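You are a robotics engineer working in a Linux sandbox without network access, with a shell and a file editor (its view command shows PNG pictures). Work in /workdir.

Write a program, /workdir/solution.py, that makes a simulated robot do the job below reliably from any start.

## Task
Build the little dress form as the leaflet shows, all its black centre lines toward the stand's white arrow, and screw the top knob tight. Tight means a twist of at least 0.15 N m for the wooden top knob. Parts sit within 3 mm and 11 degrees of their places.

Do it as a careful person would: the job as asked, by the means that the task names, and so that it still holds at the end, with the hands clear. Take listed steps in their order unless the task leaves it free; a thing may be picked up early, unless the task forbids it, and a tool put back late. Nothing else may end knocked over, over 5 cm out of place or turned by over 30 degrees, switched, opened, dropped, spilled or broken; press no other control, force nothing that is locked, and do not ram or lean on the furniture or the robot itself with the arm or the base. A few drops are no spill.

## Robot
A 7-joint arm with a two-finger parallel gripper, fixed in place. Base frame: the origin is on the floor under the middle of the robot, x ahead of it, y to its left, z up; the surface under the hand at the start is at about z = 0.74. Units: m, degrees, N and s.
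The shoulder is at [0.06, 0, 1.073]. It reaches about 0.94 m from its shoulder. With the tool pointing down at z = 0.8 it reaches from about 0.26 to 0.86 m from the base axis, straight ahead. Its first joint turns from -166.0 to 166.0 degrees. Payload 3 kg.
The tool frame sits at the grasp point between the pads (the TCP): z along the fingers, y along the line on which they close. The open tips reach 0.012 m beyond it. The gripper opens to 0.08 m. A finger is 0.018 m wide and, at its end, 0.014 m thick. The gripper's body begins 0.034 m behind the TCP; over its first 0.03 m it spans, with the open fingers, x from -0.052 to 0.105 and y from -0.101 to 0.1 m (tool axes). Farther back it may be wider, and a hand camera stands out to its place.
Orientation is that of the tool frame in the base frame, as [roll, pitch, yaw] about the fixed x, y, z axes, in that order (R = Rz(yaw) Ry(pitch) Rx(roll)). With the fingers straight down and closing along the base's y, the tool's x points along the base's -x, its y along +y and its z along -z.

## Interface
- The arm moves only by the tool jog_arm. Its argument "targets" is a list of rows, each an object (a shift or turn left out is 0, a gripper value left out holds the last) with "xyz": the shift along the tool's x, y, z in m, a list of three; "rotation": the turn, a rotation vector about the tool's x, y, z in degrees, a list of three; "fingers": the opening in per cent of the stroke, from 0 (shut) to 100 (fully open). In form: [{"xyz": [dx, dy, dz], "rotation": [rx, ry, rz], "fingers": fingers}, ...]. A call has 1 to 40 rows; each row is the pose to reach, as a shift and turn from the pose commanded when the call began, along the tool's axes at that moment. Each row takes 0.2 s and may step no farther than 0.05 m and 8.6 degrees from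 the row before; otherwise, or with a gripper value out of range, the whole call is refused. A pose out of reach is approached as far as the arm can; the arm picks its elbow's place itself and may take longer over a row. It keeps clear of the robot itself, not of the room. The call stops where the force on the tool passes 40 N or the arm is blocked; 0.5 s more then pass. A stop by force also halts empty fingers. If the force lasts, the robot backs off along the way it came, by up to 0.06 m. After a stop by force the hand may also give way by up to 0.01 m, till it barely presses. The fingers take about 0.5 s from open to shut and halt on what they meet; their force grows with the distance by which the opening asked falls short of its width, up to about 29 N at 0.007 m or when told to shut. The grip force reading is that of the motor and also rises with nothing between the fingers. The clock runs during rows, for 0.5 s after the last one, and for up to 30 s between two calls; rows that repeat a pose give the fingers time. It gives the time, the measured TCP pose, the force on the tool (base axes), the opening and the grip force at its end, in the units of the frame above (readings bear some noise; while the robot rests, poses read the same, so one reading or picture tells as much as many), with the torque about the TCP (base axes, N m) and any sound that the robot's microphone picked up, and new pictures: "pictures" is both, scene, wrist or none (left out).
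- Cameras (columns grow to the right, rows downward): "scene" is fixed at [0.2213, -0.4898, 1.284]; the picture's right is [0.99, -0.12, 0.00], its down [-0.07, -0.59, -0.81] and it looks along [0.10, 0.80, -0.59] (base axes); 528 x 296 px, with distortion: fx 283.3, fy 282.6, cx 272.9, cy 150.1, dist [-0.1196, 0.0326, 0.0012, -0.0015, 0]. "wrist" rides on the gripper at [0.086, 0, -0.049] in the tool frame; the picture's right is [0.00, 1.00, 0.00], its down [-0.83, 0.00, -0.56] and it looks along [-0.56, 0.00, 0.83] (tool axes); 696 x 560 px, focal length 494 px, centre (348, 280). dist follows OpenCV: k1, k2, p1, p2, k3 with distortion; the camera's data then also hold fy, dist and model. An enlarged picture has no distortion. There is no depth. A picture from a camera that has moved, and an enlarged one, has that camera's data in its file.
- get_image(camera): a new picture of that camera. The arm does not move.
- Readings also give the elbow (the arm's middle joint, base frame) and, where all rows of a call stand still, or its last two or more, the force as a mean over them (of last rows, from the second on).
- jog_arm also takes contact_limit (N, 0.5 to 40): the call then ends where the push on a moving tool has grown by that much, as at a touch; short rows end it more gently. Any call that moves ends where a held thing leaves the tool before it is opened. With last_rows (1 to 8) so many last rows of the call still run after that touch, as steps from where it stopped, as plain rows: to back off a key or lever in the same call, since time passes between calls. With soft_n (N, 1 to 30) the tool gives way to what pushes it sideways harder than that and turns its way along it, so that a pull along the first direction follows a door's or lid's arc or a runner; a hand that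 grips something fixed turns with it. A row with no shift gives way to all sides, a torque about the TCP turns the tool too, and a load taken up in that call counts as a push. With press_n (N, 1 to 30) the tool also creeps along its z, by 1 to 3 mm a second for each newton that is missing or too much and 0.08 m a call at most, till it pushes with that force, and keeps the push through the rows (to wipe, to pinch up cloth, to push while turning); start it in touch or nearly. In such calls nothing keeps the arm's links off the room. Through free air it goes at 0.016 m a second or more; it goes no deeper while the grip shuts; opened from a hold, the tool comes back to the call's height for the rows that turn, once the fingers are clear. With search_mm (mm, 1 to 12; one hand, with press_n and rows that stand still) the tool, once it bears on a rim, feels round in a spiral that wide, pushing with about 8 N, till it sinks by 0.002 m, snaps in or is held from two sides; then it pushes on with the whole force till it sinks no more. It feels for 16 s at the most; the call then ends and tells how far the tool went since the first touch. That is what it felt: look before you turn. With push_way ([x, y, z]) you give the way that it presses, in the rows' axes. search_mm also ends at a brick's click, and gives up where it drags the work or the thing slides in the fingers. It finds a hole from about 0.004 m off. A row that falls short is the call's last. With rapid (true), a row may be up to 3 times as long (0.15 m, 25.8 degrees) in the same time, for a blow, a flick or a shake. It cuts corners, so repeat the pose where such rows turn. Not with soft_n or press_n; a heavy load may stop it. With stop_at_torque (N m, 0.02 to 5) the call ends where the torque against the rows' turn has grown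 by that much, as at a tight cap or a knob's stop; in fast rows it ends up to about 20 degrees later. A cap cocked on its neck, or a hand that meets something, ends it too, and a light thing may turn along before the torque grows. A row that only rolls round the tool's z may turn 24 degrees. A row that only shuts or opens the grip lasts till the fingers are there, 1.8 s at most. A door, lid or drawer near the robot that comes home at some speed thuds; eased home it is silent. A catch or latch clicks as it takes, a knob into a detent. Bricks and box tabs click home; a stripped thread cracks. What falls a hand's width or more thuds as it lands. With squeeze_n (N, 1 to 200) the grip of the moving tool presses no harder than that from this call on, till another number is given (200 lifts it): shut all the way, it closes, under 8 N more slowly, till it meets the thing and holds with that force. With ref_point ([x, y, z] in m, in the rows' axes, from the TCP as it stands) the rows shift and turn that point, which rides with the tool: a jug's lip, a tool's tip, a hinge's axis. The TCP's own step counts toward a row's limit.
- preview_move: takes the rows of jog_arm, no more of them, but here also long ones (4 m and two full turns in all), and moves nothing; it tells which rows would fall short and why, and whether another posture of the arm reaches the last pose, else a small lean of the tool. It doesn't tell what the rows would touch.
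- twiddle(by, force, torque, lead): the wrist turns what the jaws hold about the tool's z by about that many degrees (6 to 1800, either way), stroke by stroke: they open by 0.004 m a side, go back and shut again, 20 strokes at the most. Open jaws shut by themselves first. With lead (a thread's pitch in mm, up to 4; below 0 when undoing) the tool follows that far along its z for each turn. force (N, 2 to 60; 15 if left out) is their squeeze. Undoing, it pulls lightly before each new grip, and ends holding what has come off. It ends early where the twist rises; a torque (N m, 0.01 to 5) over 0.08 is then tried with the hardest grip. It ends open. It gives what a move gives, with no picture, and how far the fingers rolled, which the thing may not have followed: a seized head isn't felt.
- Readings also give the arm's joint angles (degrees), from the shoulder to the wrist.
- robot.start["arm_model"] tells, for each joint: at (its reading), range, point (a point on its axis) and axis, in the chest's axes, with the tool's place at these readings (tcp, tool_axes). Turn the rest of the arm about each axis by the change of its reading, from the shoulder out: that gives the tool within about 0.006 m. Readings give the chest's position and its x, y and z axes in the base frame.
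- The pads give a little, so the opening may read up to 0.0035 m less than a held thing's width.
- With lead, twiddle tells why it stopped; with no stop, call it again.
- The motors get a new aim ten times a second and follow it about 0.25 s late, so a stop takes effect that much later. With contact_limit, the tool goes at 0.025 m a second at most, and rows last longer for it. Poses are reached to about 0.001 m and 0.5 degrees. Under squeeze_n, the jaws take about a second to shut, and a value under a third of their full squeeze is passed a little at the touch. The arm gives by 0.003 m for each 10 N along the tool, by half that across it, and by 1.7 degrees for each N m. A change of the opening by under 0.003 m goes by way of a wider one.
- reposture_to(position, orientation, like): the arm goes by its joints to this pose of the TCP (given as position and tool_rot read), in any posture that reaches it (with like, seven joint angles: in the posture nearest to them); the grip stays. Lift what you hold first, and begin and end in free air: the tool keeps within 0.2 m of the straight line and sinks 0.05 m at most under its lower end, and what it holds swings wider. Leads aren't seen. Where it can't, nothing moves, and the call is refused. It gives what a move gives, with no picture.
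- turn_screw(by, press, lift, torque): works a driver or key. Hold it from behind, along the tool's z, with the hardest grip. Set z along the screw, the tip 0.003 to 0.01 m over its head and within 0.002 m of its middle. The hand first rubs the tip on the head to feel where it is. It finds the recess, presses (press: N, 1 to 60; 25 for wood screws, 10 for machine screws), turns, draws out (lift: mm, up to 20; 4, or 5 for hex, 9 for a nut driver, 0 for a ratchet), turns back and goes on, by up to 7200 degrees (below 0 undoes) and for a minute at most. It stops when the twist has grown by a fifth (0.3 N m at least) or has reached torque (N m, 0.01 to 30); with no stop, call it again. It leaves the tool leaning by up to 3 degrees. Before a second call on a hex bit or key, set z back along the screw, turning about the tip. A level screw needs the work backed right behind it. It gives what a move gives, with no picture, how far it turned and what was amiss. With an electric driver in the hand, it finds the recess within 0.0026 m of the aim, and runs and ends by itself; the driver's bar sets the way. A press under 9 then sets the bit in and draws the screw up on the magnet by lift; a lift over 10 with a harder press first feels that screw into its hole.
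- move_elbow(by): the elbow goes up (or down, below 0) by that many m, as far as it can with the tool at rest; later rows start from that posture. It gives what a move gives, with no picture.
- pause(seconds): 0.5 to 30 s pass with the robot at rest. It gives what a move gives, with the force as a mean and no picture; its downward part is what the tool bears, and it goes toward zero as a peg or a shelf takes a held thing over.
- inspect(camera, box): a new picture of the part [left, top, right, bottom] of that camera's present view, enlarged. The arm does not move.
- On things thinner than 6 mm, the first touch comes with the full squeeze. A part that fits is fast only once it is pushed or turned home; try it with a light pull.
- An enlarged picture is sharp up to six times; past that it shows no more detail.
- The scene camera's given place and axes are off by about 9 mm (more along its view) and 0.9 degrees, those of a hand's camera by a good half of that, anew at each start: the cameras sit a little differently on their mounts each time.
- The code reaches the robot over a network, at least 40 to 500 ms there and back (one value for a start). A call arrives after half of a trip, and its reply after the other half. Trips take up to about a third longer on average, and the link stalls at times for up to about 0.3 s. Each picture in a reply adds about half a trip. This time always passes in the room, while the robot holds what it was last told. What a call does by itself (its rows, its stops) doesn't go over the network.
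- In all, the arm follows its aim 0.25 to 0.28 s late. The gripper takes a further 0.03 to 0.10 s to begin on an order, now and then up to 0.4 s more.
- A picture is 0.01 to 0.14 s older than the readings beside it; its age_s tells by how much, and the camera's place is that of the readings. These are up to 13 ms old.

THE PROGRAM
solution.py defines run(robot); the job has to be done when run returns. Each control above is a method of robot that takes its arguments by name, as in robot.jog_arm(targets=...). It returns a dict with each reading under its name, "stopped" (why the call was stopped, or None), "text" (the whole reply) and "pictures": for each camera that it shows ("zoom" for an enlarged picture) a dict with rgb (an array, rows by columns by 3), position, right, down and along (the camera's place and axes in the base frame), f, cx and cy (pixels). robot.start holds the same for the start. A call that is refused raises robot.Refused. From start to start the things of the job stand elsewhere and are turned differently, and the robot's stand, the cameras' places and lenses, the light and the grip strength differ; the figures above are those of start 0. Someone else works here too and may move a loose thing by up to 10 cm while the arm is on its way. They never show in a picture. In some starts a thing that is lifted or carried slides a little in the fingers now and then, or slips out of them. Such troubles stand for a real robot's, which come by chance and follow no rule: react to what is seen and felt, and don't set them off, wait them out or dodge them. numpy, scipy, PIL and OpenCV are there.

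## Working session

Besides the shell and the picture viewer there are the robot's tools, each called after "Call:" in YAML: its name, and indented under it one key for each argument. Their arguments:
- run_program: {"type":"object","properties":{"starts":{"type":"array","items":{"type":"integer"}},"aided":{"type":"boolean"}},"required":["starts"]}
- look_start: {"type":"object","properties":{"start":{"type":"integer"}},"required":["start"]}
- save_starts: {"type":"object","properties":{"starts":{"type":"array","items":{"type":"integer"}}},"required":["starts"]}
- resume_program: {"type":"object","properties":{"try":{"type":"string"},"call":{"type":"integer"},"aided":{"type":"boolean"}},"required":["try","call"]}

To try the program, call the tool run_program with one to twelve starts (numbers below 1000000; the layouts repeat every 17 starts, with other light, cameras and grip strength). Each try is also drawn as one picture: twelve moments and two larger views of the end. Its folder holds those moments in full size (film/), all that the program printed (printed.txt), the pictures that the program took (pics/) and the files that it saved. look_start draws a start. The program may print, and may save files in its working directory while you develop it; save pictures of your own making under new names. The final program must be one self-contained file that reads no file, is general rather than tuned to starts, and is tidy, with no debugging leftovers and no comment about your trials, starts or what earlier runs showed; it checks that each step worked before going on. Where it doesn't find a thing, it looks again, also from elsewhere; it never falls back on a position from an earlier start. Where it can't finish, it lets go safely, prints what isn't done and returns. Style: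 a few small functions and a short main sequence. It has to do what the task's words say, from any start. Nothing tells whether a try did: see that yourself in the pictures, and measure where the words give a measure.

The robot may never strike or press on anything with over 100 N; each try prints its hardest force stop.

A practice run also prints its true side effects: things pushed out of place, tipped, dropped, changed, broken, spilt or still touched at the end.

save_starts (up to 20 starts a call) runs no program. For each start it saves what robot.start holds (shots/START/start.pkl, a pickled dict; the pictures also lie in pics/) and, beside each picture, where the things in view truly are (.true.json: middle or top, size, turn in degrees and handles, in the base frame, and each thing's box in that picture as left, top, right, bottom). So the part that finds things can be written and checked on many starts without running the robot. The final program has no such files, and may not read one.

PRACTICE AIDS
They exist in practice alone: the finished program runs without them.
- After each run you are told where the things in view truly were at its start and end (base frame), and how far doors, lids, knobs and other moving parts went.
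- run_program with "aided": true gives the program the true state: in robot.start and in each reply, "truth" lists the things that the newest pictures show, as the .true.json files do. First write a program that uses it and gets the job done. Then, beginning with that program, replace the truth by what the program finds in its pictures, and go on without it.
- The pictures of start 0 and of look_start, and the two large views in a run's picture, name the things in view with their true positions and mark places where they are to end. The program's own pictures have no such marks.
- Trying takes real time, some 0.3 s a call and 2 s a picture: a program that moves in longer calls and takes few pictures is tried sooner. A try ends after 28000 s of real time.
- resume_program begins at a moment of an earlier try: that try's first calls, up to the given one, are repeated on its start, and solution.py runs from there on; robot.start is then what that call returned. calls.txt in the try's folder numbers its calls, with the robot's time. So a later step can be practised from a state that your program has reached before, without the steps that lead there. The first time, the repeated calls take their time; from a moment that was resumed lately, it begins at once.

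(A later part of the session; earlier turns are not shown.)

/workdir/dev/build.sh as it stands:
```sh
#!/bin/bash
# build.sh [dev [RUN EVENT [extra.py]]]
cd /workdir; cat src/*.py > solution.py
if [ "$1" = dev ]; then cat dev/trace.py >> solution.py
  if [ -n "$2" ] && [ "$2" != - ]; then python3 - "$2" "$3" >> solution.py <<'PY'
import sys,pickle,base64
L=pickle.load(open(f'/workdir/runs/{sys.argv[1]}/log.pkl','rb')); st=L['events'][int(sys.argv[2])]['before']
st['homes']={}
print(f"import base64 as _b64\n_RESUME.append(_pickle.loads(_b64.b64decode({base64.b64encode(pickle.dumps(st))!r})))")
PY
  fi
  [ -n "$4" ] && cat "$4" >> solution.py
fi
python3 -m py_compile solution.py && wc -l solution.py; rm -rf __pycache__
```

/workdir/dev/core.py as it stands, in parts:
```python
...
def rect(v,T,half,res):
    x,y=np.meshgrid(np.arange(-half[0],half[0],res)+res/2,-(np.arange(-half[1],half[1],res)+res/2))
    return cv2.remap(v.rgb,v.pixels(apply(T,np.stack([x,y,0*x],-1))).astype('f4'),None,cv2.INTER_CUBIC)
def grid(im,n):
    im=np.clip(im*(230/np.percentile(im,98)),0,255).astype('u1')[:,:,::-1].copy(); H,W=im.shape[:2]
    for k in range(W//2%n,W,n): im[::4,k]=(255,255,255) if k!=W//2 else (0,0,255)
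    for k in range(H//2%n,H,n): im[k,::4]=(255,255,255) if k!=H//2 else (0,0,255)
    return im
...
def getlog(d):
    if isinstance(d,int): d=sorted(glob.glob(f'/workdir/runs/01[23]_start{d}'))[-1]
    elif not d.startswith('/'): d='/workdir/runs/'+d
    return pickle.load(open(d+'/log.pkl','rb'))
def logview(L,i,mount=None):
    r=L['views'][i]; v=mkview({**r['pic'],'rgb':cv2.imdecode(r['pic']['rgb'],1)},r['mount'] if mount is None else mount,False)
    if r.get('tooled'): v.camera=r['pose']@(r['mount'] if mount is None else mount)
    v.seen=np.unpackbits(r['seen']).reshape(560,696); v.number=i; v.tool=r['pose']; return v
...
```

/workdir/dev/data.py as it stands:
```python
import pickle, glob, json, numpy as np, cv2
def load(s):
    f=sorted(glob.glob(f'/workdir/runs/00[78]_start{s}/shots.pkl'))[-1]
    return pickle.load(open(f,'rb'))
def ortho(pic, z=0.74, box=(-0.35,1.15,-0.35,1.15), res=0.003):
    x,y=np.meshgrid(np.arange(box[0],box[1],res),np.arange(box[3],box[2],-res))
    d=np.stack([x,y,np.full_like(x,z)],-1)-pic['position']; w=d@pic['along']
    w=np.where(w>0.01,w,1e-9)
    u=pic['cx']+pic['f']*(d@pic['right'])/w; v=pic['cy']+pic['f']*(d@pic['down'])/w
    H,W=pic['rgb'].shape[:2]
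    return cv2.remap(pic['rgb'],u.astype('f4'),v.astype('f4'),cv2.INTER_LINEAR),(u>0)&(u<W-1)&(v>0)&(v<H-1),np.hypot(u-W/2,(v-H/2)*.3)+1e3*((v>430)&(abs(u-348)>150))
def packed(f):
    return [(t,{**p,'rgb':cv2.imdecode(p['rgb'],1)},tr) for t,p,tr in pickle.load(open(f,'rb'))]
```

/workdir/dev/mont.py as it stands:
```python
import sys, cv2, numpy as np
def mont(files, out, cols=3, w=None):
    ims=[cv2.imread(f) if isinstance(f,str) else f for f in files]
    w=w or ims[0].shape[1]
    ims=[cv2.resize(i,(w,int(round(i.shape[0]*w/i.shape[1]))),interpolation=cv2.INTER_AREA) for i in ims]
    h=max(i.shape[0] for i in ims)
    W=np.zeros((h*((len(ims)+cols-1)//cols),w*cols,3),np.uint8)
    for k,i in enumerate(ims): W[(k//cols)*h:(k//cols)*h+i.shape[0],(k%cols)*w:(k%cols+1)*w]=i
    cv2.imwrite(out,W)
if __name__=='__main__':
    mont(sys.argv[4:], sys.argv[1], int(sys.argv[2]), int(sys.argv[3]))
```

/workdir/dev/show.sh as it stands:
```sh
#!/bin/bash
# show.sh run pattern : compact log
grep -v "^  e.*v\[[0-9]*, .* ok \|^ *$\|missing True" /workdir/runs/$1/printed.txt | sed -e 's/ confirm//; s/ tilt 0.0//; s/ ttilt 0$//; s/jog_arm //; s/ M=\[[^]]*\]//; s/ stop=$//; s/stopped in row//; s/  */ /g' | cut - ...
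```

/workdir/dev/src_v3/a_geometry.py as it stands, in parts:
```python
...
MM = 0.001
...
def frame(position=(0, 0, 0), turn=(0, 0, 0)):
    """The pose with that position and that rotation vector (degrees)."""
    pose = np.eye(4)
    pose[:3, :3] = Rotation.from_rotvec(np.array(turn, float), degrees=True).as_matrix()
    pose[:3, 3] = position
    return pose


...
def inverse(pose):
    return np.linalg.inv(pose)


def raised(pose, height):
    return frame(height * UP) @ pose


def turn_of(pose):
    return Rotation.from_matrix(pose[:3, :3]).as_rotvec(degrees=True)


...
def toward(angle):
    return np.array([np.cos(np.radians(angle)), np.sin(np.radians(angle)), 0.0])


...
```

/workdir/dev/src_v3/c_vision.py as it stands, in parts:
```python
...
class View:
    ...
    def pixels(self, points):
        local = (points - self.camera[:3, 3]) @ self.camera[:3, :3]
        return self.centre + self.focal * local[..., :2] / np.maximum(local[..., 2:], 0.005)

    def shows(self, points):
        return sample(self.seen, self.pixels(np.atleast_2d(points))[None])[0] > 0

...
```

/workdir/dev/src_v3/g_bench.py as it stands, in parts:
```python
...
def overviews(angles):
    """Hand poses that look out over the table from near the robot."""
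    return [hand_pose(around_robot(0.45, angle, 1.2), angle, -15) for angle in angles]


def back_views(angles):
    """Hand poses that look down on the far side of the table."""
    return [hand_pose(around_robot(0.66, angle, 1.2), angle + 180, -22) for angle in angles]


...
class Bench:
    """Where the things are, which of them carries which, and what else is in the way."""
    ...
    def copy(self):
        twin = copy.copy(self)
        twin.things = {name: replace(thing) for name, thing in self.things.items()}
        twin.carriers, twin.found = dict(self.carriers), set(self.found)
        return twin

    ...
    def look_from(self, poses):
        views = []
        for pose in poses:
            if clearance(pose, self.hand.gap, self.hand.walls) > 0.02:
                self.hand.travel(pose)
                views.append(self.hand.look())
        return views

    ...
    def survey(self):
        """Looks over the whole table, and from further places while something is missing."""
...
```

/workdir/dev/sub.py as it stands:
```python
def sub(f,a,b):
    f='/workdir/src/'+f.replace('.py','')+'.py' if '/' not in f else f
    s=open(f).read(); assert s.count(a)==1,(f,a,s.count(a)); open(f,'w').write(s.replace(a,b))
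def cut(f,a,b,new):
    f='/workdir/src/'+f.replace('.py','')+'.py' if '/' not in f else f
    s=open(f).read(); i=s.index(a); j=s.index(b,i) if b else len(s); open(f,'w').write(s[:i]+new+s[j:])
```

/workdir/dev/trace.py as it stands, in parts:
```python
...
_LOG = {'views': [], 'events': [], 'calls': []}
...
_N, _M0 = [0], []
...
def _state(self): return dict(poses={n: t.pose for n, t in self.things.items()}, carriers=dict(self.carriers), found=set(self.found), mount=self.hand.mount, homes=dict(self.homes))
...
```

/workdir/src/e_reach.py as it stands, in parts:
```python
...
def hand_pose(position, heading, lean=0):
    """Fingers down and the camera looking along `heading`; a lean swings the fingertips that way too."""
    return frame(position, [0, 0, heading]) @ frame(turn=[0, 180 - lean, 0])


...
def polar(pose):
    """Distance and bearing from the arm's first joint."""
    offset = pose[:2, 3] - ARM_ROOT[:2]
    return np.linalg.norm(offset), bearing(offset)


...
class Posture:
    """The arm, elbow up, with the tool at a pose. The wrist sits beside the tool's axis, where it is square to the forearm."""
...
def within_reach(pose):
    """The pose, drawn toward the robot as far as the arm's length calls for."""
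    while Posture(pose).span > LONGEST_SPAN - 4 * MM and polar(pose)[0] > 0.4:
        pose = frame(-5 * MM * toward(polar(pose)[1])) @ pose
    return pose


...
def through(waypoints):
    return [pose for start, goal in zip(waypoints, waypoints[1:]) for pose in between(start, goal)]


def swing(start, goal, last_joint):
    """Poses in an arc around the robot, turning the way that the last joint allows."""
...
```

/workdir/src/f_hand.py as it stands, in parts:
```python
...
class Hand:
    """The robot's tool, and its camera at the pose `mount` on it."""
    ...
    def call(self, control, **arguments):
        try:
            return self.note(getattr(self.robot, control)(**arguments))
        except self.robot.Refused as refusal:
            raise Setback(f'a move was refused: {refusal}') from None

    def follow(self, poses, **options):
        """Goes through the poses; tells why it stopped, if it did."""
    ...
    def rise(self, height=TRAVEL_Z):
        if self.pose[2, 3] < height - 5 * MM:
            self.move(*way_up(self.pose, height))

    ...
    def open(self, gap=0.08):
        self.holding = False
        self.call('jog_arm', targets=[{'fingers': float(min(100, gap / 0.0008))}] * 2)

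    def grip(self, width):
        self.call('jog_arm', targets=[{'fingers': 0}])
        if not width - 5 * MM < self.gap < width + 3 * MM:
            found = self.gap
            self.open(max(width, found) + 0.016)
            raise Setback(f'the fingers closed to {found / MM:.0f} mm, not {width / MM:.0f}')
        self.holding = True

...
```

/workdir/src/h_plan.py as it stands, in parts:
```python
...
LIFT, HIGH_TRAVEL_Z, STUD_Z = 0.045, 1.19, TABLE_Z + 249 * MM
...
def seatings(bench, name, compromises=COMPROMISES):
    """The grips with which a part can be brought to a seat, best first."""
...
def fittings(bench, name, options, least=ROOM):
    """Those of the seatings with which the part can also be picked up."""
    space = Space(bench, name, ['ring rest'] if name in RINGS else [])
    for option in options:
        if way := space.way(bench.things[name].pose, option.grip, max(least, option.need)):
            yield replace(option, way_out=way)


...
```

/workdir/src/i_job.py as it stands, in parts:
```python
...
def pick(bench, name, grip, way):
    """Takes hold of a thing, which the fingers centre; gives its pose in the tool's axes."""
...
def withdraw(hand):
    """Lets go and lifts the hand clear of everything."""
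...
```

```bash
cd /workdir && for s in 103 104 107 110 112 118; do echo == $s; dev/show.sh 040_start$s | grep "FIT\|thud" | cut -c1-130 | sed 's/need 0.0//; s/heading/h/; s/FIT //' | tr '\n' ';'; echo; done
```

```text
== 103
brass ring lean -35 h -120 12 slide 92; #97 t=257 {} p=[478.7, 372.9, 892.0] F=[-0.8, -0.3, 0.1] gap=0.061 j7=-37.9 thud;hip lean -22 h -90 12 slide 69;waist lean 0 h 90 05 slide 46;waist lean 0 h 90 05 slide 46;waist lean 0 h 90 05 slide 46;waist lean 0 h 90 05 slide 46;waist lean 0 h 90 05 slide 46;waist lean 0 h 90 05 slide 46;
== 104
brass ring lean -35 h 60 12 slide 92; #109 t=306 {} p=[556.6, 448.0, 891.7] F=[-0.3, 0.4, 0.7] gap=0.061 j7=-48.5 thud;hip lean -22 h 90 12 slide 69;waist lean 0 h -90 05 slide 46;waist lean 0 h -90 05 slide 46;waist lean -22 h 90 08 slide 37;rib lean -22 h 90 12 slide 9;rib lean -28 h 90 12 slide 7;chest lean 0 h -90 12 slide 44;shoulder lean 0 h 90 12 slide 22;neck lean 0 h 0 12 slide 0;steel ring lean 0 h 0 12 slide 4;knob lean 0 h -225 12 slide 0;first arm lean 8 h -180 08 slide 0;second arm lean 8 h -180 08 slide 0;
== 107
brass ring lean -35 h 75 12 slide 92;hip lean -8 h -90 05 slide 74;waist lean -42 h -90 08 slide 32;rib lean 0 h -90 12 slide 76;chest lean 0 h -90 12 slide 44;shoulder lean 0 h -90 12 slide 22;neck lean 0 h 0 12 slide 0;steel ring lean 0 h 0 12 slide 4;knob lean 0 h 0 12 slide 0;first arm lean 8 h -180 08 slide 0;second arm lean 8 h -180 08 slide 0;
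== 110
brass ring lean -35 h -210 12 slide 92; #101 t=233 {} p=[540.0, 182.9, 894.8] F=[-0.4, -0.1, -0.5] gap=0.0609 j7=-91.1 thud;hip lean -22 h 90 12 slide 69;waist lean -8 h 90 05 slide 42;rib lean -22 h 90 12 slide 9;chest lean 0 h 90 12 slide 44;shoulder lean 0 h 90 12 slide 22;neck lean 0 h 0 12 slide 0;steel ring lean -8 h 90 12 slide 4;knob lean 0 h 0 12 slide 0;first arm lean 8 h -180 08 slide 0;second arm lean 8 h -180 08 slide 0;
== 112
brass ring lean -35 h -195 12 slide 92; #50 t=155 {} p=[648.1, 446.2, 892.1] F=[-0.3, 0.4, 0.3] gap=0.06 j7=-67.1 thud;hip lean -22 h 90 12 slide 69; #69 t=194 {} p=[371.0, 408.7, 1076.0] F=[0.3, 1.6, 0.6] gap=0.0 j7=-104.1 thud stop= 12: the held thing left the tool;hip lean -22 h -90 12 slide 69;waist lean -22 h 90 12 slide 37;rib lean -22 h 90 12 slide 9;rib lean -28 h -90 12 slide 7; #220 t=550 {} p=[320.4, 614.6, 1073.9] F=[1.0, -0.6, -1.9] gap=0.0001 j7=-84.9 thud stop= 14: the held thing left the tool;
== 118
brass ring lean -35 h -30 08 slide 92; #95 t=233 {} p=[450.9, 278.2, 893.9] F=[-0.8, 0.6, -0.9] gap=0.0611 j7=-55.9 thud;hip lean -22 h -90 12 slide 69;waist lean -22 h 90 12 slide 37;rib lean -22 h 90 12 slide 9;chest lean -22 h 90 12 slide 0;shoulder lean 0 h -90 12 slide 22;neck lean 0 h 0 12 slide 0;steel ring lean 0 h 90 12 slide 4;knob lean 0 h 30 12 slide 0;first arm lean 8 h -180 05 slide 0;second arm lean -28 h 0 05 slide 0;
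```

View /workdir/runs/040_start112/film.png

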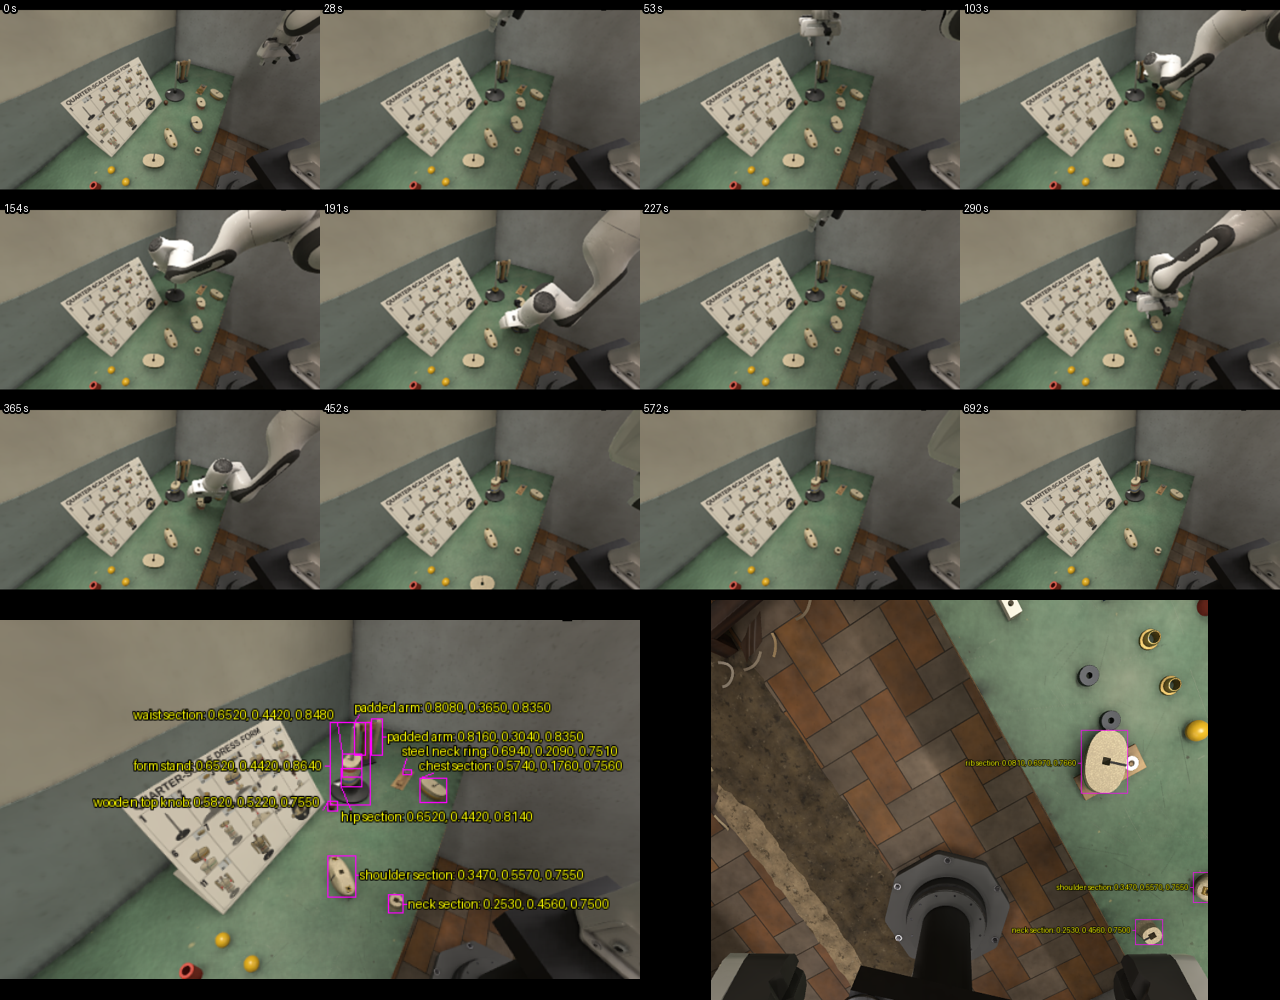

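```bash
cd /workdir && cat dev/slips.py; python3 dev/slips.py 020 023 027 036 040 2>&1 | tail -30; python3 - <<'E'
import pickle
L=pickle.load(open('runs/040_start112/log.pkl','rb'))
print([t for t in L['views'][-1]['truth'] or L['views'][-5]['truth']][:1])
for v in L['views'][-14:]:
    for t in v['truth'] or []:
        if 'rib' in t['name']: print(t); break
    else: continue
    break
E
```

```text
exec(open('dev/core.py').read())
for d in sorted(sum([glob.glob(f'/workdir/runs/{p}*') for p in sys.argv[1:]],[])):
    try: L=getlog(d)
    except Exception: continue
    C=L.get('calls',[])
    for i,(c,a,r) in enumerate(C):
        if r['stopped'] and 'left the tool' in r['stopped']:
            g=max(j for j in range(i) if C[j][1].get('targets',[{}])[:1]==[{'fingers':0}])
            E=[e for e in L['events'] if e['kind']=='confirm' and e['views'] and L['views'][e['views'][-1]]['call']<=g]
            n=E[-1]['name'] if E else '?'; T=[t for v in L['views'] if i<v['call']<i+45 for t in v['truth'] or [] if NAMES.get(t['name'],'arm')==('arm' if n in ARMS else n) and (n not in ARMS or (t['name']=='padded arm' and t['tilt']>10))]
            print(os.path.basename(d),i+1,n,'t+%.1f'%(r['t']-C[g][2]['t']),'from',np.round(C[g][2]['position'],2),'at',np.round(r['position'],2),'->',[(t['centre'],t['tilt'],t['foot_top_z']) for t in T[-1:]])
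020_start51 122 rib t+2.5 from [0.2  0.37 0.76] at [0.2  0.37 0.96] -> [([0.275, 0.455, 0.754], 180, [0.74, 0.768])]
020_start55 218 shoulder t+2.5 from [0.3  0.67 0.76] at [0.3  0.67 0.92] -> [([0.303, 0.667, 0.755], 0, [0.74, 0.77])]
020_start55 381 first arm t+8.3 from [0.42 0.58 0.9 ] at [0.31 0.55 1.19] -> [([0.25, 0.486, 0.753], 88, [0.732, 0.773])]
027_start98 151 chest t+5.0 from [0.73 0.33 0.77] at [0.61 0.46 1.08] -> [([0.722, 0.364, 0.756], 0, [0.74, 0.772])]
027_start98 187 chest t+2.5 from [0.69 0.38 0.77] at [0.69 0.38 0.99] -> [([0.502, 0.532, 1.026], 0, [1.01, 1.042])]
040_start104 259 rib t+2.3 from [0.28 0.72 0.76] at [0.28 0.72 0.91] -> [([0.273, 0.722, 0.754], 0, [0.74, 0.768])]
040_start112 69 hip t+3.5 from [0.37 0.41 0.77] at [0.37 0.41 1.08] -> [([0.651, 0.441, 1.028], 0, [1.009, 1.046])]
040_start112 220 rib t+7.1 from [0.16 0.63 0.76] at [0.32 0.61 1.07] -> [([0.081, 0.697, 0.766], 18, [0.737, 0.794])]
[{'name': 'form stand', 'centre': [0.652, 0.442, 0.864], 'size': [0.132, 0.132, 0.249], 'yaw': 141.0, 'tilt': 0, 'foot_top_z': [0.74, 0.989]}]
{'name': 'rib section', 'centre': [0.081, 0.697, 0.766], 'size': [0.089, 0.055, 0.028], 'yaw': 91.0, 'tilt': 18, 'foot_top_z': [0.737, 0.794]}
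```

```bash
cd /workdir && python3 - <<'E'
import sys; sys.path.insert(0,'dev')
from sub import *
sub('f_hand','if not width - 5 * MM < self.gap','if not 0.85 * width - 2 * MM < self.gap')
E
cat > dev/x_drop.py <<'E'

def _run0(robot):
    bench = Bench(Hand(robot)); hand = bench.hand; bench.survey()
    rng = np.random.default_rng(int(abs(robot.start['position'][0]) * 1e5)); seen = {}
    for name in ('knob', 'neck', 'shoulder', 'chest', 'rib', 'waist', 'hip', 'first arm'):
        try:
            f = next(fittings(bench, name, seatings(bench, name)), None)
            if f is None: print('skip', name); continue
            pick(bench, name, f.grip, f.way_out)
            poses = through([hand.pose, raised(hand.pose, LIFT), *f.way_out[2:]])
            n = len(poses); poses += swing(poses[-1], f.way_in[-1], Posture(poses[-1]).last_joint)
            k = int(rng.integers(6, min(len(poses) - 1, 28)))
            poses = poses[:k + 4]; hand.holding = False
            first = max(0, k - 12)
            if first: hand.follow(poses[:first])
            steps = [inverse(hand.pose) @ p for p in poses[first:]]
            hand.call('jog_arm', targets=[{'xyz': s[:3, 3].tolist(), 'rotation': turn_of(s).tolist(), 'fingers': 100 * (i + first >= k)} for i, s in enumerate(steps)])
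            print('dropped', name, 'at', poses[k][:3, 3].round(2), 'rise' if k < n else 'travel')
            hand.rise()
        except Setback as s:
            print(name, s); withdraw(hand)
    print('MARK', _N[0]); _LOG['mark'] = (len(_LOG['views']), _N[0], _state(bench))
    views = bench.look_from(overviews((10, 50, 90))) + bench.look_from(back_views((85, 50, 15))) + bench.look_from(overviews((108, 70, 30)))
    for v in _LOG['views'][_LOG['mark'][0]:]:
        for t in v['truth']: seen[t['name'], t['yaw'] if t['name'] == 'padded arm' else 0] = t
    for t in seen.values():
        print('TRUTH', t['name'], t['centre'], 'tilt', t['tilt'], t['foot_top_z'])
        if t['tilt'] > 5 and t['centre'][2] > .7 and 'leaflet' not in t['name']:
            c = np.array(t['centre']); az = polar(frame(c))[1]
            try: bench.look_from([within_reach(hand_pose([*(c + .03 * toward(az + h))[:2], 1.02], az + h, -8)) for h in (-60, 100)])
            except Setback as s: print(s)
E
dev/build.sh dev - - dev/x_drop.py
```

```text
1598 solution.py
```

Call:
run_program:
  starts: [119,122,123,125,128,130]
  aided: true

```text
start 119: the program ran to its end; ended at 439 s after 213 calls; force stops 0; side effects: form hip was dropped, not set down; form shoulder was dropped, not set down; form chest was dropped, not set down; form waist was dropped, not set down; form rib was dropped, not set down; picture: runs/041_start119/film.png
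truly, at the start (base frame, m): form stand middle [0.352, 0.226, 0.864], turned 20.0 degrees; brass seat ring middle [0.578, 0.187, 0.751], turned 129.0 degrees; hip section middle [0.341, 0.42, 0.758], turned -126.0 degrees; waist section middle [0.496, 0.074, 0.756], turned 51.0 degrees; rib section middle [0.197, 0.374, 0.754], turned -42.0 degrees; chest section middle [0.674, -0.053, 0.756], turned -64.0 degrees; shoulder section middle [0.495, 0.336, 0.755], turned 92.0 degrees; neck section middle [0.437, 0.451, 0.75], turned -36.0 degrees; steel neck ring middle [0.623, 0.133, 0.751], turned 129.0 degrees; padded arm middle [0.732, 0.202, 0.835], turned -48.0 degrees; padded arm middle [0.691, 0.248, 0.835], turned 132.0 degrees; wooden top knob middle [0.205, 0.529, 0.755], turned 86.0 degrees; dress form leaflet middle [0.427, 0.667, 0.873], turned -45.0 degrees; arm rest middle [0.711, 0.225, 0.82], turned -48.0 degrees; ring rest middle [0.599, 0.162, 0.744], turned -51.0 degrees
truly, at the end (base frame, m): form stand middle [0.352, 0.226, 0.864], turned 20.0 degrees; brass seat ring middle [0.578, 0.187, 0.751], turned 129.0 degrees; hip section middle [0.351, 0.301, 0.766], turned -138.0 degrees; waist section middle [0.437, 0.071, 0.756], turned -158.0 degrees; rib section middle [0.194, 0.376, 0.754], turned -39.0 degrees; chest section middle [0.544, 0.13, 0.756], turned -24.0 degrees; shoulder section middle [0.41, 0.23, 0.767], turned 33.0 degrees; neck section middle [0.436, 0.451, 0.75], turned -42.0 degrees; steel neck ring middle [0.623, 0.133, 0.751], turned 129.0 degrees; padded arm middle [0.732, 0.202, 0.835], turned -48.0 degrees; padded arm middle [0.498, 0.446, 0.759], turned -146.0 degrees; wooden top knob middle [0.252, 0.55, 0.755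], turned 137.0 degrees; dress form leaflet middle [0.427, 0.667, 0.873], turned -45.0 degrees; yellow fly weight middle [0.095, 0.668, 0.753], turned 135.0 degrees; yellow fly weight middle [0.152, 0.725, 0.753], turned 135.0 degrees; thick washer middle [0.02, 0.6, 0.755], turned -45.0 degrees

start 122: the program ran to its end; ended at 409 s after 197 calls; force stops 0; side effects: form hip was dropped, not set down; form chest was dropped, not set down; form waist was dropped, not set down; form shoulder was dropped, not set down; form rib was dropped, not set down; picture: runs/041_start122/film.png
truly, at the start (base frame, m): form stand middle [0.48, 0.41, 0.864], turned 41.0 degrees; brass seat ring middle [0.455, 0.252, 0.751], turned 135.0 degrees; hip section middle [0.391, 0.187, 0.758], turned -64.0 degrees; waist section middle [0.528, 0.044, 0.756], turned 7.0 degrees; rib section middle [0.302, 0.356, 0.754], turned -30.0 degrees; chest section middle [0.661, 0.155, 0.756], turned -85.0 degrees; shoulder section middle [0.372, 0.487, 0.755], turned 56.0 degrees; neck section middle [0.149, 0.645, 0.75], turned -66.0 degrees; steel neck ring middle [0.505, 0.203, 0.751], turned 135.0 degrees; padded arm middle [0.741, 0.232, 0.835], turned -47.0 degrees; padded arm middle [0.699, 0.277, 0.835], turned 133.0 degrees; wooden top knob middle [0.147, 0.459, 0.755], turned -71.0 degrees; ring rest middle [0.478, 0.229, 0.744], turned -45.0 degrees
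truly, at the end (base frame, m): form stand middle [0.48, 0.41, 0.864], turned 41.0 degrees; brass seat ring middle [0.455, 0.252, 0.751], turned 135.0 degrees; hip section middle [0.388, 0.177, 0.758], turned -41.0 degrees; waist section middle [0.552, 0.246, 0.756], turned -3.0 degrees; rib section middle [0.384, 0.265, 0.766], turned 164.0 degrees; chest section middle [0.637, 0.205, 0.756], turned -64.0 degrees; shoulder section middle [0.375, 0.485, 0.755], turned 56.0 degrees; neck section middle [0.284, 0.588, 0.75], turned -153.0 degrees; steel neck ring middle [0.505, 0.203, 0.751], turned 135.0 degrees; padded arm middle [0.741, 0.232, 0.835], turned -47.0 degrees; padded arm middle [0.634, 0.389, 0.748], turned -142.0 degrees; wooden top knob middle [0.311, 0.463, 0.755], turned 26.0 degrees; arm rest middle [0.72, 0.255, 0.82], turned -47.0 degrees; ring rest middle [0.478, 0.229, 0.744], turned -45.0 degrees; dress form leaflet middle [0.409, 0.755, 0.873], turned -43.0 degrees

start 123: the program ran to its end; ended at 251 s after 96 calls; force stops 0; side effects: none; picture: runs/041_start123/film.png
truly, at the start (base frame, m): form stand middle [0.153, 0.466, 0.864], turned 35.0 degrees; brass seat ring middle [0.354, 0.445, 0.751], turned 158.0 degrees; hip section middle [-0.033, 0.511, 0.758], turned -135.0 degrees; waist section middle [0.553, 0.316, 0.756], turned 180.0 degrees; rib section middle [-0.161, 0.527, 0.754], turned -118.0 degrees; chest section middle [0.6, 0.422, 0.756], turned 66.0 degrees; shoulder section middle [0.299, 0.67, 0.755], turned 48.0 degrees; neck section middle [0.009, 0.402, 0.75], turned 45.0 degrees; steel neck ring middle [0.419, 0.419, 0.751], turned 158.0 degrees; padded arm middle [0.498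, 0.57, 0.835], turned -6.0 degrees; padded arm middle [0.436, 0.577, 0.835], turned 174.0 degrees; wooden top knob middle [0.449, 0.328, 0.755], turned 49.0 degrees; dress form leaflet middle [-0.023, 0.719, 0.873], turned 1.0 degrees; yellow fly weight middle [-0.255, 0.49, 0.753], turned 180.0 degrees; yellow fly weight middle [-0.255, 0.57, 0.753], turned 180.0 degrees; washer rest middle [-0.26, 0.36, 0.748], turned 0.0 degrees
truly, at the end (base frame, m): form stand middle [0.153, 0.466, 0.864], turned 35.0 degrees; brass seat ring middle [0.354, 0.445, 0.751], turned 158.0 degrees; hip section middle [-0.033, 0.511, 0.758], turned -135.0 degrees; waist section middle [0.553, 0.316, 0.756], turned 180.0 degrees; rib section middle [-0.161, 0.527, 0.754], turned -118.0 degrees; chest section middle [0.6, 0.422, 0.756], turned 66.0 degrees; shoulder section middle [0.299, 0.67, 0.755], turned 48.0 degrees; neck section middle [0.009, 0.402, 0.75], turned 45.0 degrees; steel neck ring middle [0.419, 0.419, 0.751], turned 158.0 degrees; padded arm middle [0.498, 0.57, 0.835], turned -6.0 degrees; padded arm middle [0.308, 0.534, 0.748], turned -51.0 degrees; wooden top knob middle [0.449, 0.328, 0.755], turned 49.0 degrees; arm rest middle [0.467, 0.573, 0.82], turned -6.0 degrees; ring rest middle [0.384, 0.433, 0.744], turned -22.0 degrees; dress form leaflet middle [-0.023, 0.719, 0.873], turned 1.0 degrees

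start 125: the program ran to its end; ended at 355 s after 187 calls; force stops 0; side effects: form shoulder was dropped, not set down; form chest was dropped, not set down; form rib was dropped, not set down; picture: runs/041_start125/film.png
truly, at the start (base frame, m): form stand middle [0.555, 0.48, 0.864], turned -116.0 degrees; brass seat ring middle [0.505, 0.279, 0.751], turned 115.0 degrees; hip section middle [0.354, 0.464, 0.758], turned 142.0 degrees; waist section middle [0.32, 0.341, 0.756], turned 122.0 degrees; rib section middle [0.142, 0.646, 0.754], turned -92.0 degrees; chest section middle [0.747, 0.18, 0.756], turned 101.0 degrees; shoulder section middle [0.367, 0.579, 0.755], turned -45.0 degrees; neck section middle [0.297, 0.664, 0.75], turned 138.0 degrees; steel neck ring middle [0.534, 0.215, 0.751], turned 115.0 degrees; padded arm middle [0.698, 0.352, 0.835], turned -59.0 degrees; padded arm middle [0.666, 0.405, 0.835], turned 121.0 degrees; wooden top knob middle [0.385, 0.284, 0.755], turned -99.0 degrees
truly, at the end (base frame, m): form stand middle [0.555, 0.48, 0.864], turned -116.0 degrees; brass seat ring middle [0.505, 0.279, 0.751], turned 115.0 degrees; hip section middle [0.421, 0.417, 0.758], turned 141.0 degrees; waist section middle [0.345, 0.298, 0.756], turned 115.0 degrees; rib section middle [0.188, 0.644, 0.754], turned -90.0 degrees; chest section middle [0.749, 0.181, 0.756], turned 100.0 degrees; shoulder section middle [0.372, 0.579, 0.755], turned -47.0 degrees; neck section middle [0.296, 0.663, 0.75], turned 139.0 degrees; steel neck ring middle [0.534, 0.215, 0.751], turned 115.0 degrees; padded arm middle [0.698, 0.352, 0.835], turned -59.0 degrees; padded arm middle [0.597, 0.57, 0.748],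 turned -134.0 degrees; wooden top knob middle [0.394, 0.266, 0.754], turned -25.0 degrees; ring rest middle [0.519, 0.25, 0.744], turned -65.0 degrees; arm rest middle [0.682, 0.379, 0.82], turned -59.0 degrees

start 128: the program ran to its end; ended at 276 s after 127 calls; force stops 0; side effects: form waist was dropped, not set down; form rib was dropped, not set down; form chest was dropped, not set down; form hip was dropped, not set down; picture: runs/041_start128/film.png
truly, at the start (base frame, m): form stand middle [0.537, 0.347, 0.864], turned 56.0 degrees; brass seat ring middle [0.489, 0.159, 0.751], turned 115.0 degrees; hip section middle [0.393, 0.24, 0.758], turned 5.0 degrees; waist section middle [0.652, -0.016, 0.756], turned -102.0 degrees; rib section middle [0.136, 0.486, 0.754], turned 60.0 degrees; chest section middle [0.707, 0.125, 0.756], turned 0.0 degrees; shoulder section middle [0.463, 0.501, 0.755], turned -47.0 degrees; neck section middle [0.313, 0.443, 0.75], turned -136.0 degrees; steel neck ring middle [0.518, 0.095, 0.751], turned 115.0 degrees; padded arm middle [0.801, 0.23, 0.835], turned -8.0 degrees; padded arm middle [0.74, 0.239, 0.835], turned 172.0 degrees; wooden top knob middle [0.447, 0.067, 0.755], turned -41.0 degrees; ring rest middle [0.502, 0.129, 0.744], turned -65.0 degrees; arm rest middle [0.77, 0.234, 0.82], turned -8.0 degrees
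truly, at the end (base frame, m): form stand middle [0.537, 0.347, 0.864], turned 56.0 degrees; brass seat ring middle [0.489, 0.159, 0.751], turned 115.0 degrees; hip section middle [0.389, 0.239, 0.758], turned 7.0 degrees; waist section middle [0.643, 0.064, 0.756], turned -71.0 degrees; rib section middle [0.289, 0.479, 0.754], turned 59.0 degrees; chest section middle [0.71, 0.13, 0.756], turned 2.0 degrees; shoulder section middle [0.463, 0.501, 0.755], turned -47.0 degrees; neck section middle [0.341, 0.438, 0.75], turned -159.0 degrees; steel neck ring middle [0.518, 0.095, 0.751], turned 115.0 degrees; padded arm middle [0.801, 0.23, 0.835], turned -8.0 degrees; padded arm middle [0.74, 0.239, 0.835], turned 172.0 degrees; wooden top knob middle [0.45, 0.096, 0.755], turned -40.0 degrees

start 130: the program ran to its end; ended at 394 s after 157 calls; force stops 0; side effects: form chest was dropped, not set down; form rib was dropped, not set down; form hip was dropped, not set down; picture: runs/041_start130/film.png
truly, at the start (base frame, m): form stand middle [0.472, 0.338, 0.864], turned -126.0 degrees; brass seat ring middle [0.592, 0.191, 0.751], turned 148.0 degrees; hip section middle [0.35, 0.207, 0.758], turned 11.0 degrees; waist section middle [0.656, 0.386, 0.756], turned -26.0 degrees; rib section middle [0.263, 0.335, 0.754], turned 73.0 degrees; chest section middle [0.517, 0.098, 0.756], turned -7.0 degrees; shoulder section middle [0.178, 0.612, 0.755], turned 69.0 degrees; neck section middle [0.317, 0.514, 0.75], turned -111.0 degrees; steel neck ring middle [0.651, 0.155, 0.751], turned 148.0 degrees; padded arm middle [0.761, 0.256, 0.835], turned -20.0 degrees; padded arm middle [0.702, 0.277, 0.835], turned 160.0 degrees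; wooden top knob middle [0.376, 0.399, 0.755], turned -140.0 degrees; ring rest middle [0.619, 0.174, 0.744], turned -32.0 degrees
truly, at the end (base frame, m): form stand middle [0.472, 0.338, 0.864], turned -126.0 degrees; hip section middle [0.343, 0.206, 0.758], turned 13.0 degrees; rib section middle [0.28, 0.335, 0.754], turned 96.0 degrees; shoulder section middle [0.178, 0.612, 0.755], turned 69.0 degrees; neck section middle [0.252, 0.522, 0.75], turned -110.0 degrees; wooden top knob middle [0.392, 0.448, 0.756], turned 103.0 degrees; dress form leaflet middle [0.433, 0.646, 0.873], turned -44.0 degrees; yellow fly weight middle [0.152, 0.725, 0.753], turned 135.0 degrees; yellow fly weight middle [0.095, 0.668, 0.753], turned 135.0 degrees
```

```bash
cd /workdir; for d in runs/041*; do echo == $d; grep -E "^(dropped|skip|MARK|CRASH|[a-z ]+ (the|it) )" $d/printed.txt | tr '\n' ';' | sed 's/dropped //g; s/  */ /g'; echo;  grep "^TRUTH" $d/printed.txt | grep -v "tilt [012] \|leaflet"; done
```

```text
== runs/041_start119
knob at [0.2 0.53 0.99] rise;neck at [0.44 0.45 0.92] rise;shoulder at [0.38 0.25 1.08] travel;chest at [0.55 0.13 1.08] travel;rib at [0.23 0.35 1.08] travel;waist at [0.43 0.18 1.08] travel;hip at [0.36 0.31 1.08] travel;first arm at [0.57 0.37 1.19] travel;MARK 157;
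TRUTH hip section [0.351, 0.301, 0.766] tilt 15 [0.736, 0.796]
TRUTH shoulder section [0.41, 0.23, 0.767] tilt 14 [0.738, 0.797]
TRUTH padded arm [0.732, 0.202, 0.835] tilt 3 [0.764, 0.907]
TRUTH padded arm [0.498, 0.446, 0.759] tilt 88 [0.732, 0.787]
TRUTH wooden top knob [0.252, 0.55, 0.755] tilt 180 [0.74, 0.771]
== runs/041_start122
knob at [0.31 0.46 1.08] travel;neck at [0.29 0.59 1.08] travel;shoulder at [0.39 0.47 1.08] travel;chest at [0.64 0.2 1.08] travel;rib at [0.47 0.41 1.08] travel;waist at [0.52 0.36 1.08] travel;hip at [0.41 0.19 1.08] travel;first arm at [0.68 0.29 1.09] rise;MARK 148;
TRUTH waist section [0.552, 0.246, 0.756] tilt 180 [0.74, 0.772]
TRUTH rib section [0.384, 0.265, 0.766] tilt 84 [0.735, 0.797]
TRUTH padded arm [0.741, 0.232, 0.835] tilt 3 [0.764, 0.907]
TRUTH padded arm [0.634, 0.389, 0.748] tilt 88 [0.728, 0.768]
== runs/041_start123
skip knob;skip neck;skip shoulder;skip chest;skip rib;skip waist;skip hip;first arm at [0.41 0.58 1.19] rise;MARK 65;
TRUTH padded arm [0.498, 0.57, 0.835] tilt 3 [0.764, 0.907]
TRUTH padded arm [0.308, 0.534, 0.748] tilt 88 [0.728, 0.768]
== runs/041_start125
knob at [0.52 0.44 1.08] travel;neck at [0.3 0.66 0.95] rise;shoulder at [0.39 0.57 1.08] travel;chest at [0.75 0.18 0.94] rise;rib at [0.14 0.65 0.96] rise;hip the hip is no longer where it was;first arm at [0.65 0.43 1.11] rise;MARK 147;
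TRUTH padded arm [0.698, 0.352, 0.835] tilt 3 [0.764, 0.907]
TRUTH padded arm [0.597, 0.57, 0.748] tilt 88 [0.728, 0.768]
TRUTH wooden top knob [0.394, 0.266, 0.754] tilt 90 [0.735, 0.772]
== runs/041_start128
knob the knob is no longer where it was;neck at [0.34 0.44 1.08] travel;skip shoulder;chest at [0.69 0.15 1.08] travel;rib at [0.3 0.49 1.08] travel;waist at [0.65 0.04 1.08] travel;hip at [0.41 0.24 1.08] rise;skip first arm;MARK 101;
TRUTH padded arm [0.801, 0.23, 0.835] tilt 3 [0.764, 0.907]
TRUTH padded arm [0.74, 0.239, 0.835] tilt 3 [0.764, 0.907]
== runs/041_start130
knob at [0.38 0.4 1.08] rise;neck the neck is no longer where it was;shoulder the shoulder faces another way;chest at [0.51 0.17 1.08] travel;rib at [0.28 0.34 1.08] travel;skip waist;hip at [0.38 0.21 1.08] rise;first arm at [0.68 0.28 1.12] rise;MARK 116;
TRUTH padded arm [0.761, 0.256, 0.835] tilt 3 [0.764, 0.907]
TRUTH padded arm [0.579, 0.373, 0.748] tilt 88 [0.728, 0.768]
TRUTH wooden top knob [0.392, 0.449, 0.756] tilt 162 [0.735, 0.776]
```

```bash
cd /workdir && cat > /tmp/t.py <<'E'
exec(open('/workdir/dev/core.py').read())
out=[]
for s in (119,122,123,125,130):
    L=getlog(f'041_start{s}'); m=L['mark'][0]; T={}
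    for v in L['views'][m:]:
        for t in v['truth']: T[t['name'],t['yaw'] if t['name']=='padded arm' else 0]=t
    for t in T.values():
        if t['tilt']>5 and 'leaflet' not in t['name']:
            c=np.array(t['centre']); V=[logview(L,i) for i in range(m,len(L['views']))]
            V=[v for v in V if v.shows(c)[0]]; V.sort(key=lambda v:np.linalg.norm(v.camera[:3,3]-c))
            for v in V[:2]:
                r=v.focal*(.095 if 'arm' in t['name'] else .035 if 'knob' in t['name'] else .075)/np.linalg.norm(v.camera[:3,3]-c); p=v.pixels(c)
                im=cv2.resize(cv2.getRectSubPix(v.rgb,(int(2*r),int(2*r)),(float(p[0]),float(p[1]))),(230,230),interpolation=cv2.INTER_CUBIC)[:,:,::-1].copy()
                cv2.putText(im,f"{s} {t['name'][:10]} {t['tilt']}",(2,12),0,.45,(0,255,255)); out.append(im)
mont(out,'m.png',6)
E
python3 /tmp/t.py
```

```text
(no output)
```

View /workdir/m.png

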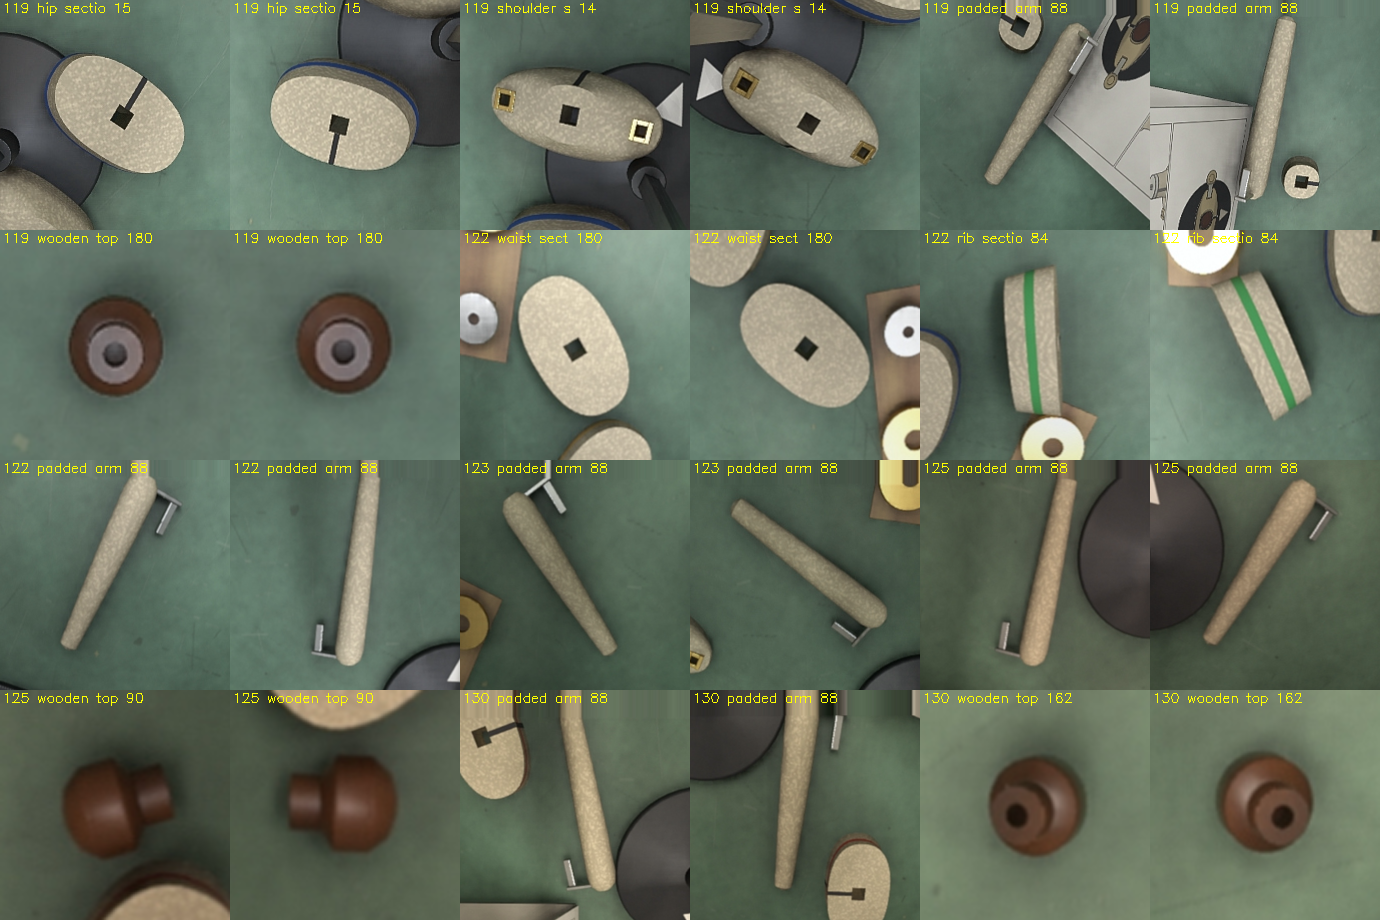

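```bash
cd /workdir
cat > /tmp/t.py <<'E'
exec(open('/workdir/dev/core.py').read())
out=[]
for s in ('040_start118','040_start104','040_start107'):
    L=getlog(s); E=[e for e in L['events'] if e['kind']=='confirm' and e['name']=='arm rest' and len(e['views'])==1]
    e=E[-1]; v=logview(L,e['views'][0]); T=raised(e['pose'],.160)
    out.append(grid(rect(v,T,(.045,.03),.0002),25))
L=getlog('041_start125'); m=L['mark'][0]
t=[t for v in L['views'][m:] for t in v['truth'] if t['name']=='padded arm' and t['tilt']>10][-1]; c=np.array(t['centre'])
V=[logview(L,i) for i in range(m,len(L['views']))]; V=[v for v in V if v.shows(c)[0]]; V.sort(key=lambda v:np.linalg.norm(v.camera[:3,3]-c))
print(t)
mont(out,'m.png',3)
E
python3 /tmp/t.py
```

```text
{'name': 'padded arm', 'centre': [0.597, 0.57, 0.748], 'size': [0.044, 0.024, 0.142], 'yaw': -134.0, 'tilt': 88, 'foot_top_z': [0.728, 0.768]}
```

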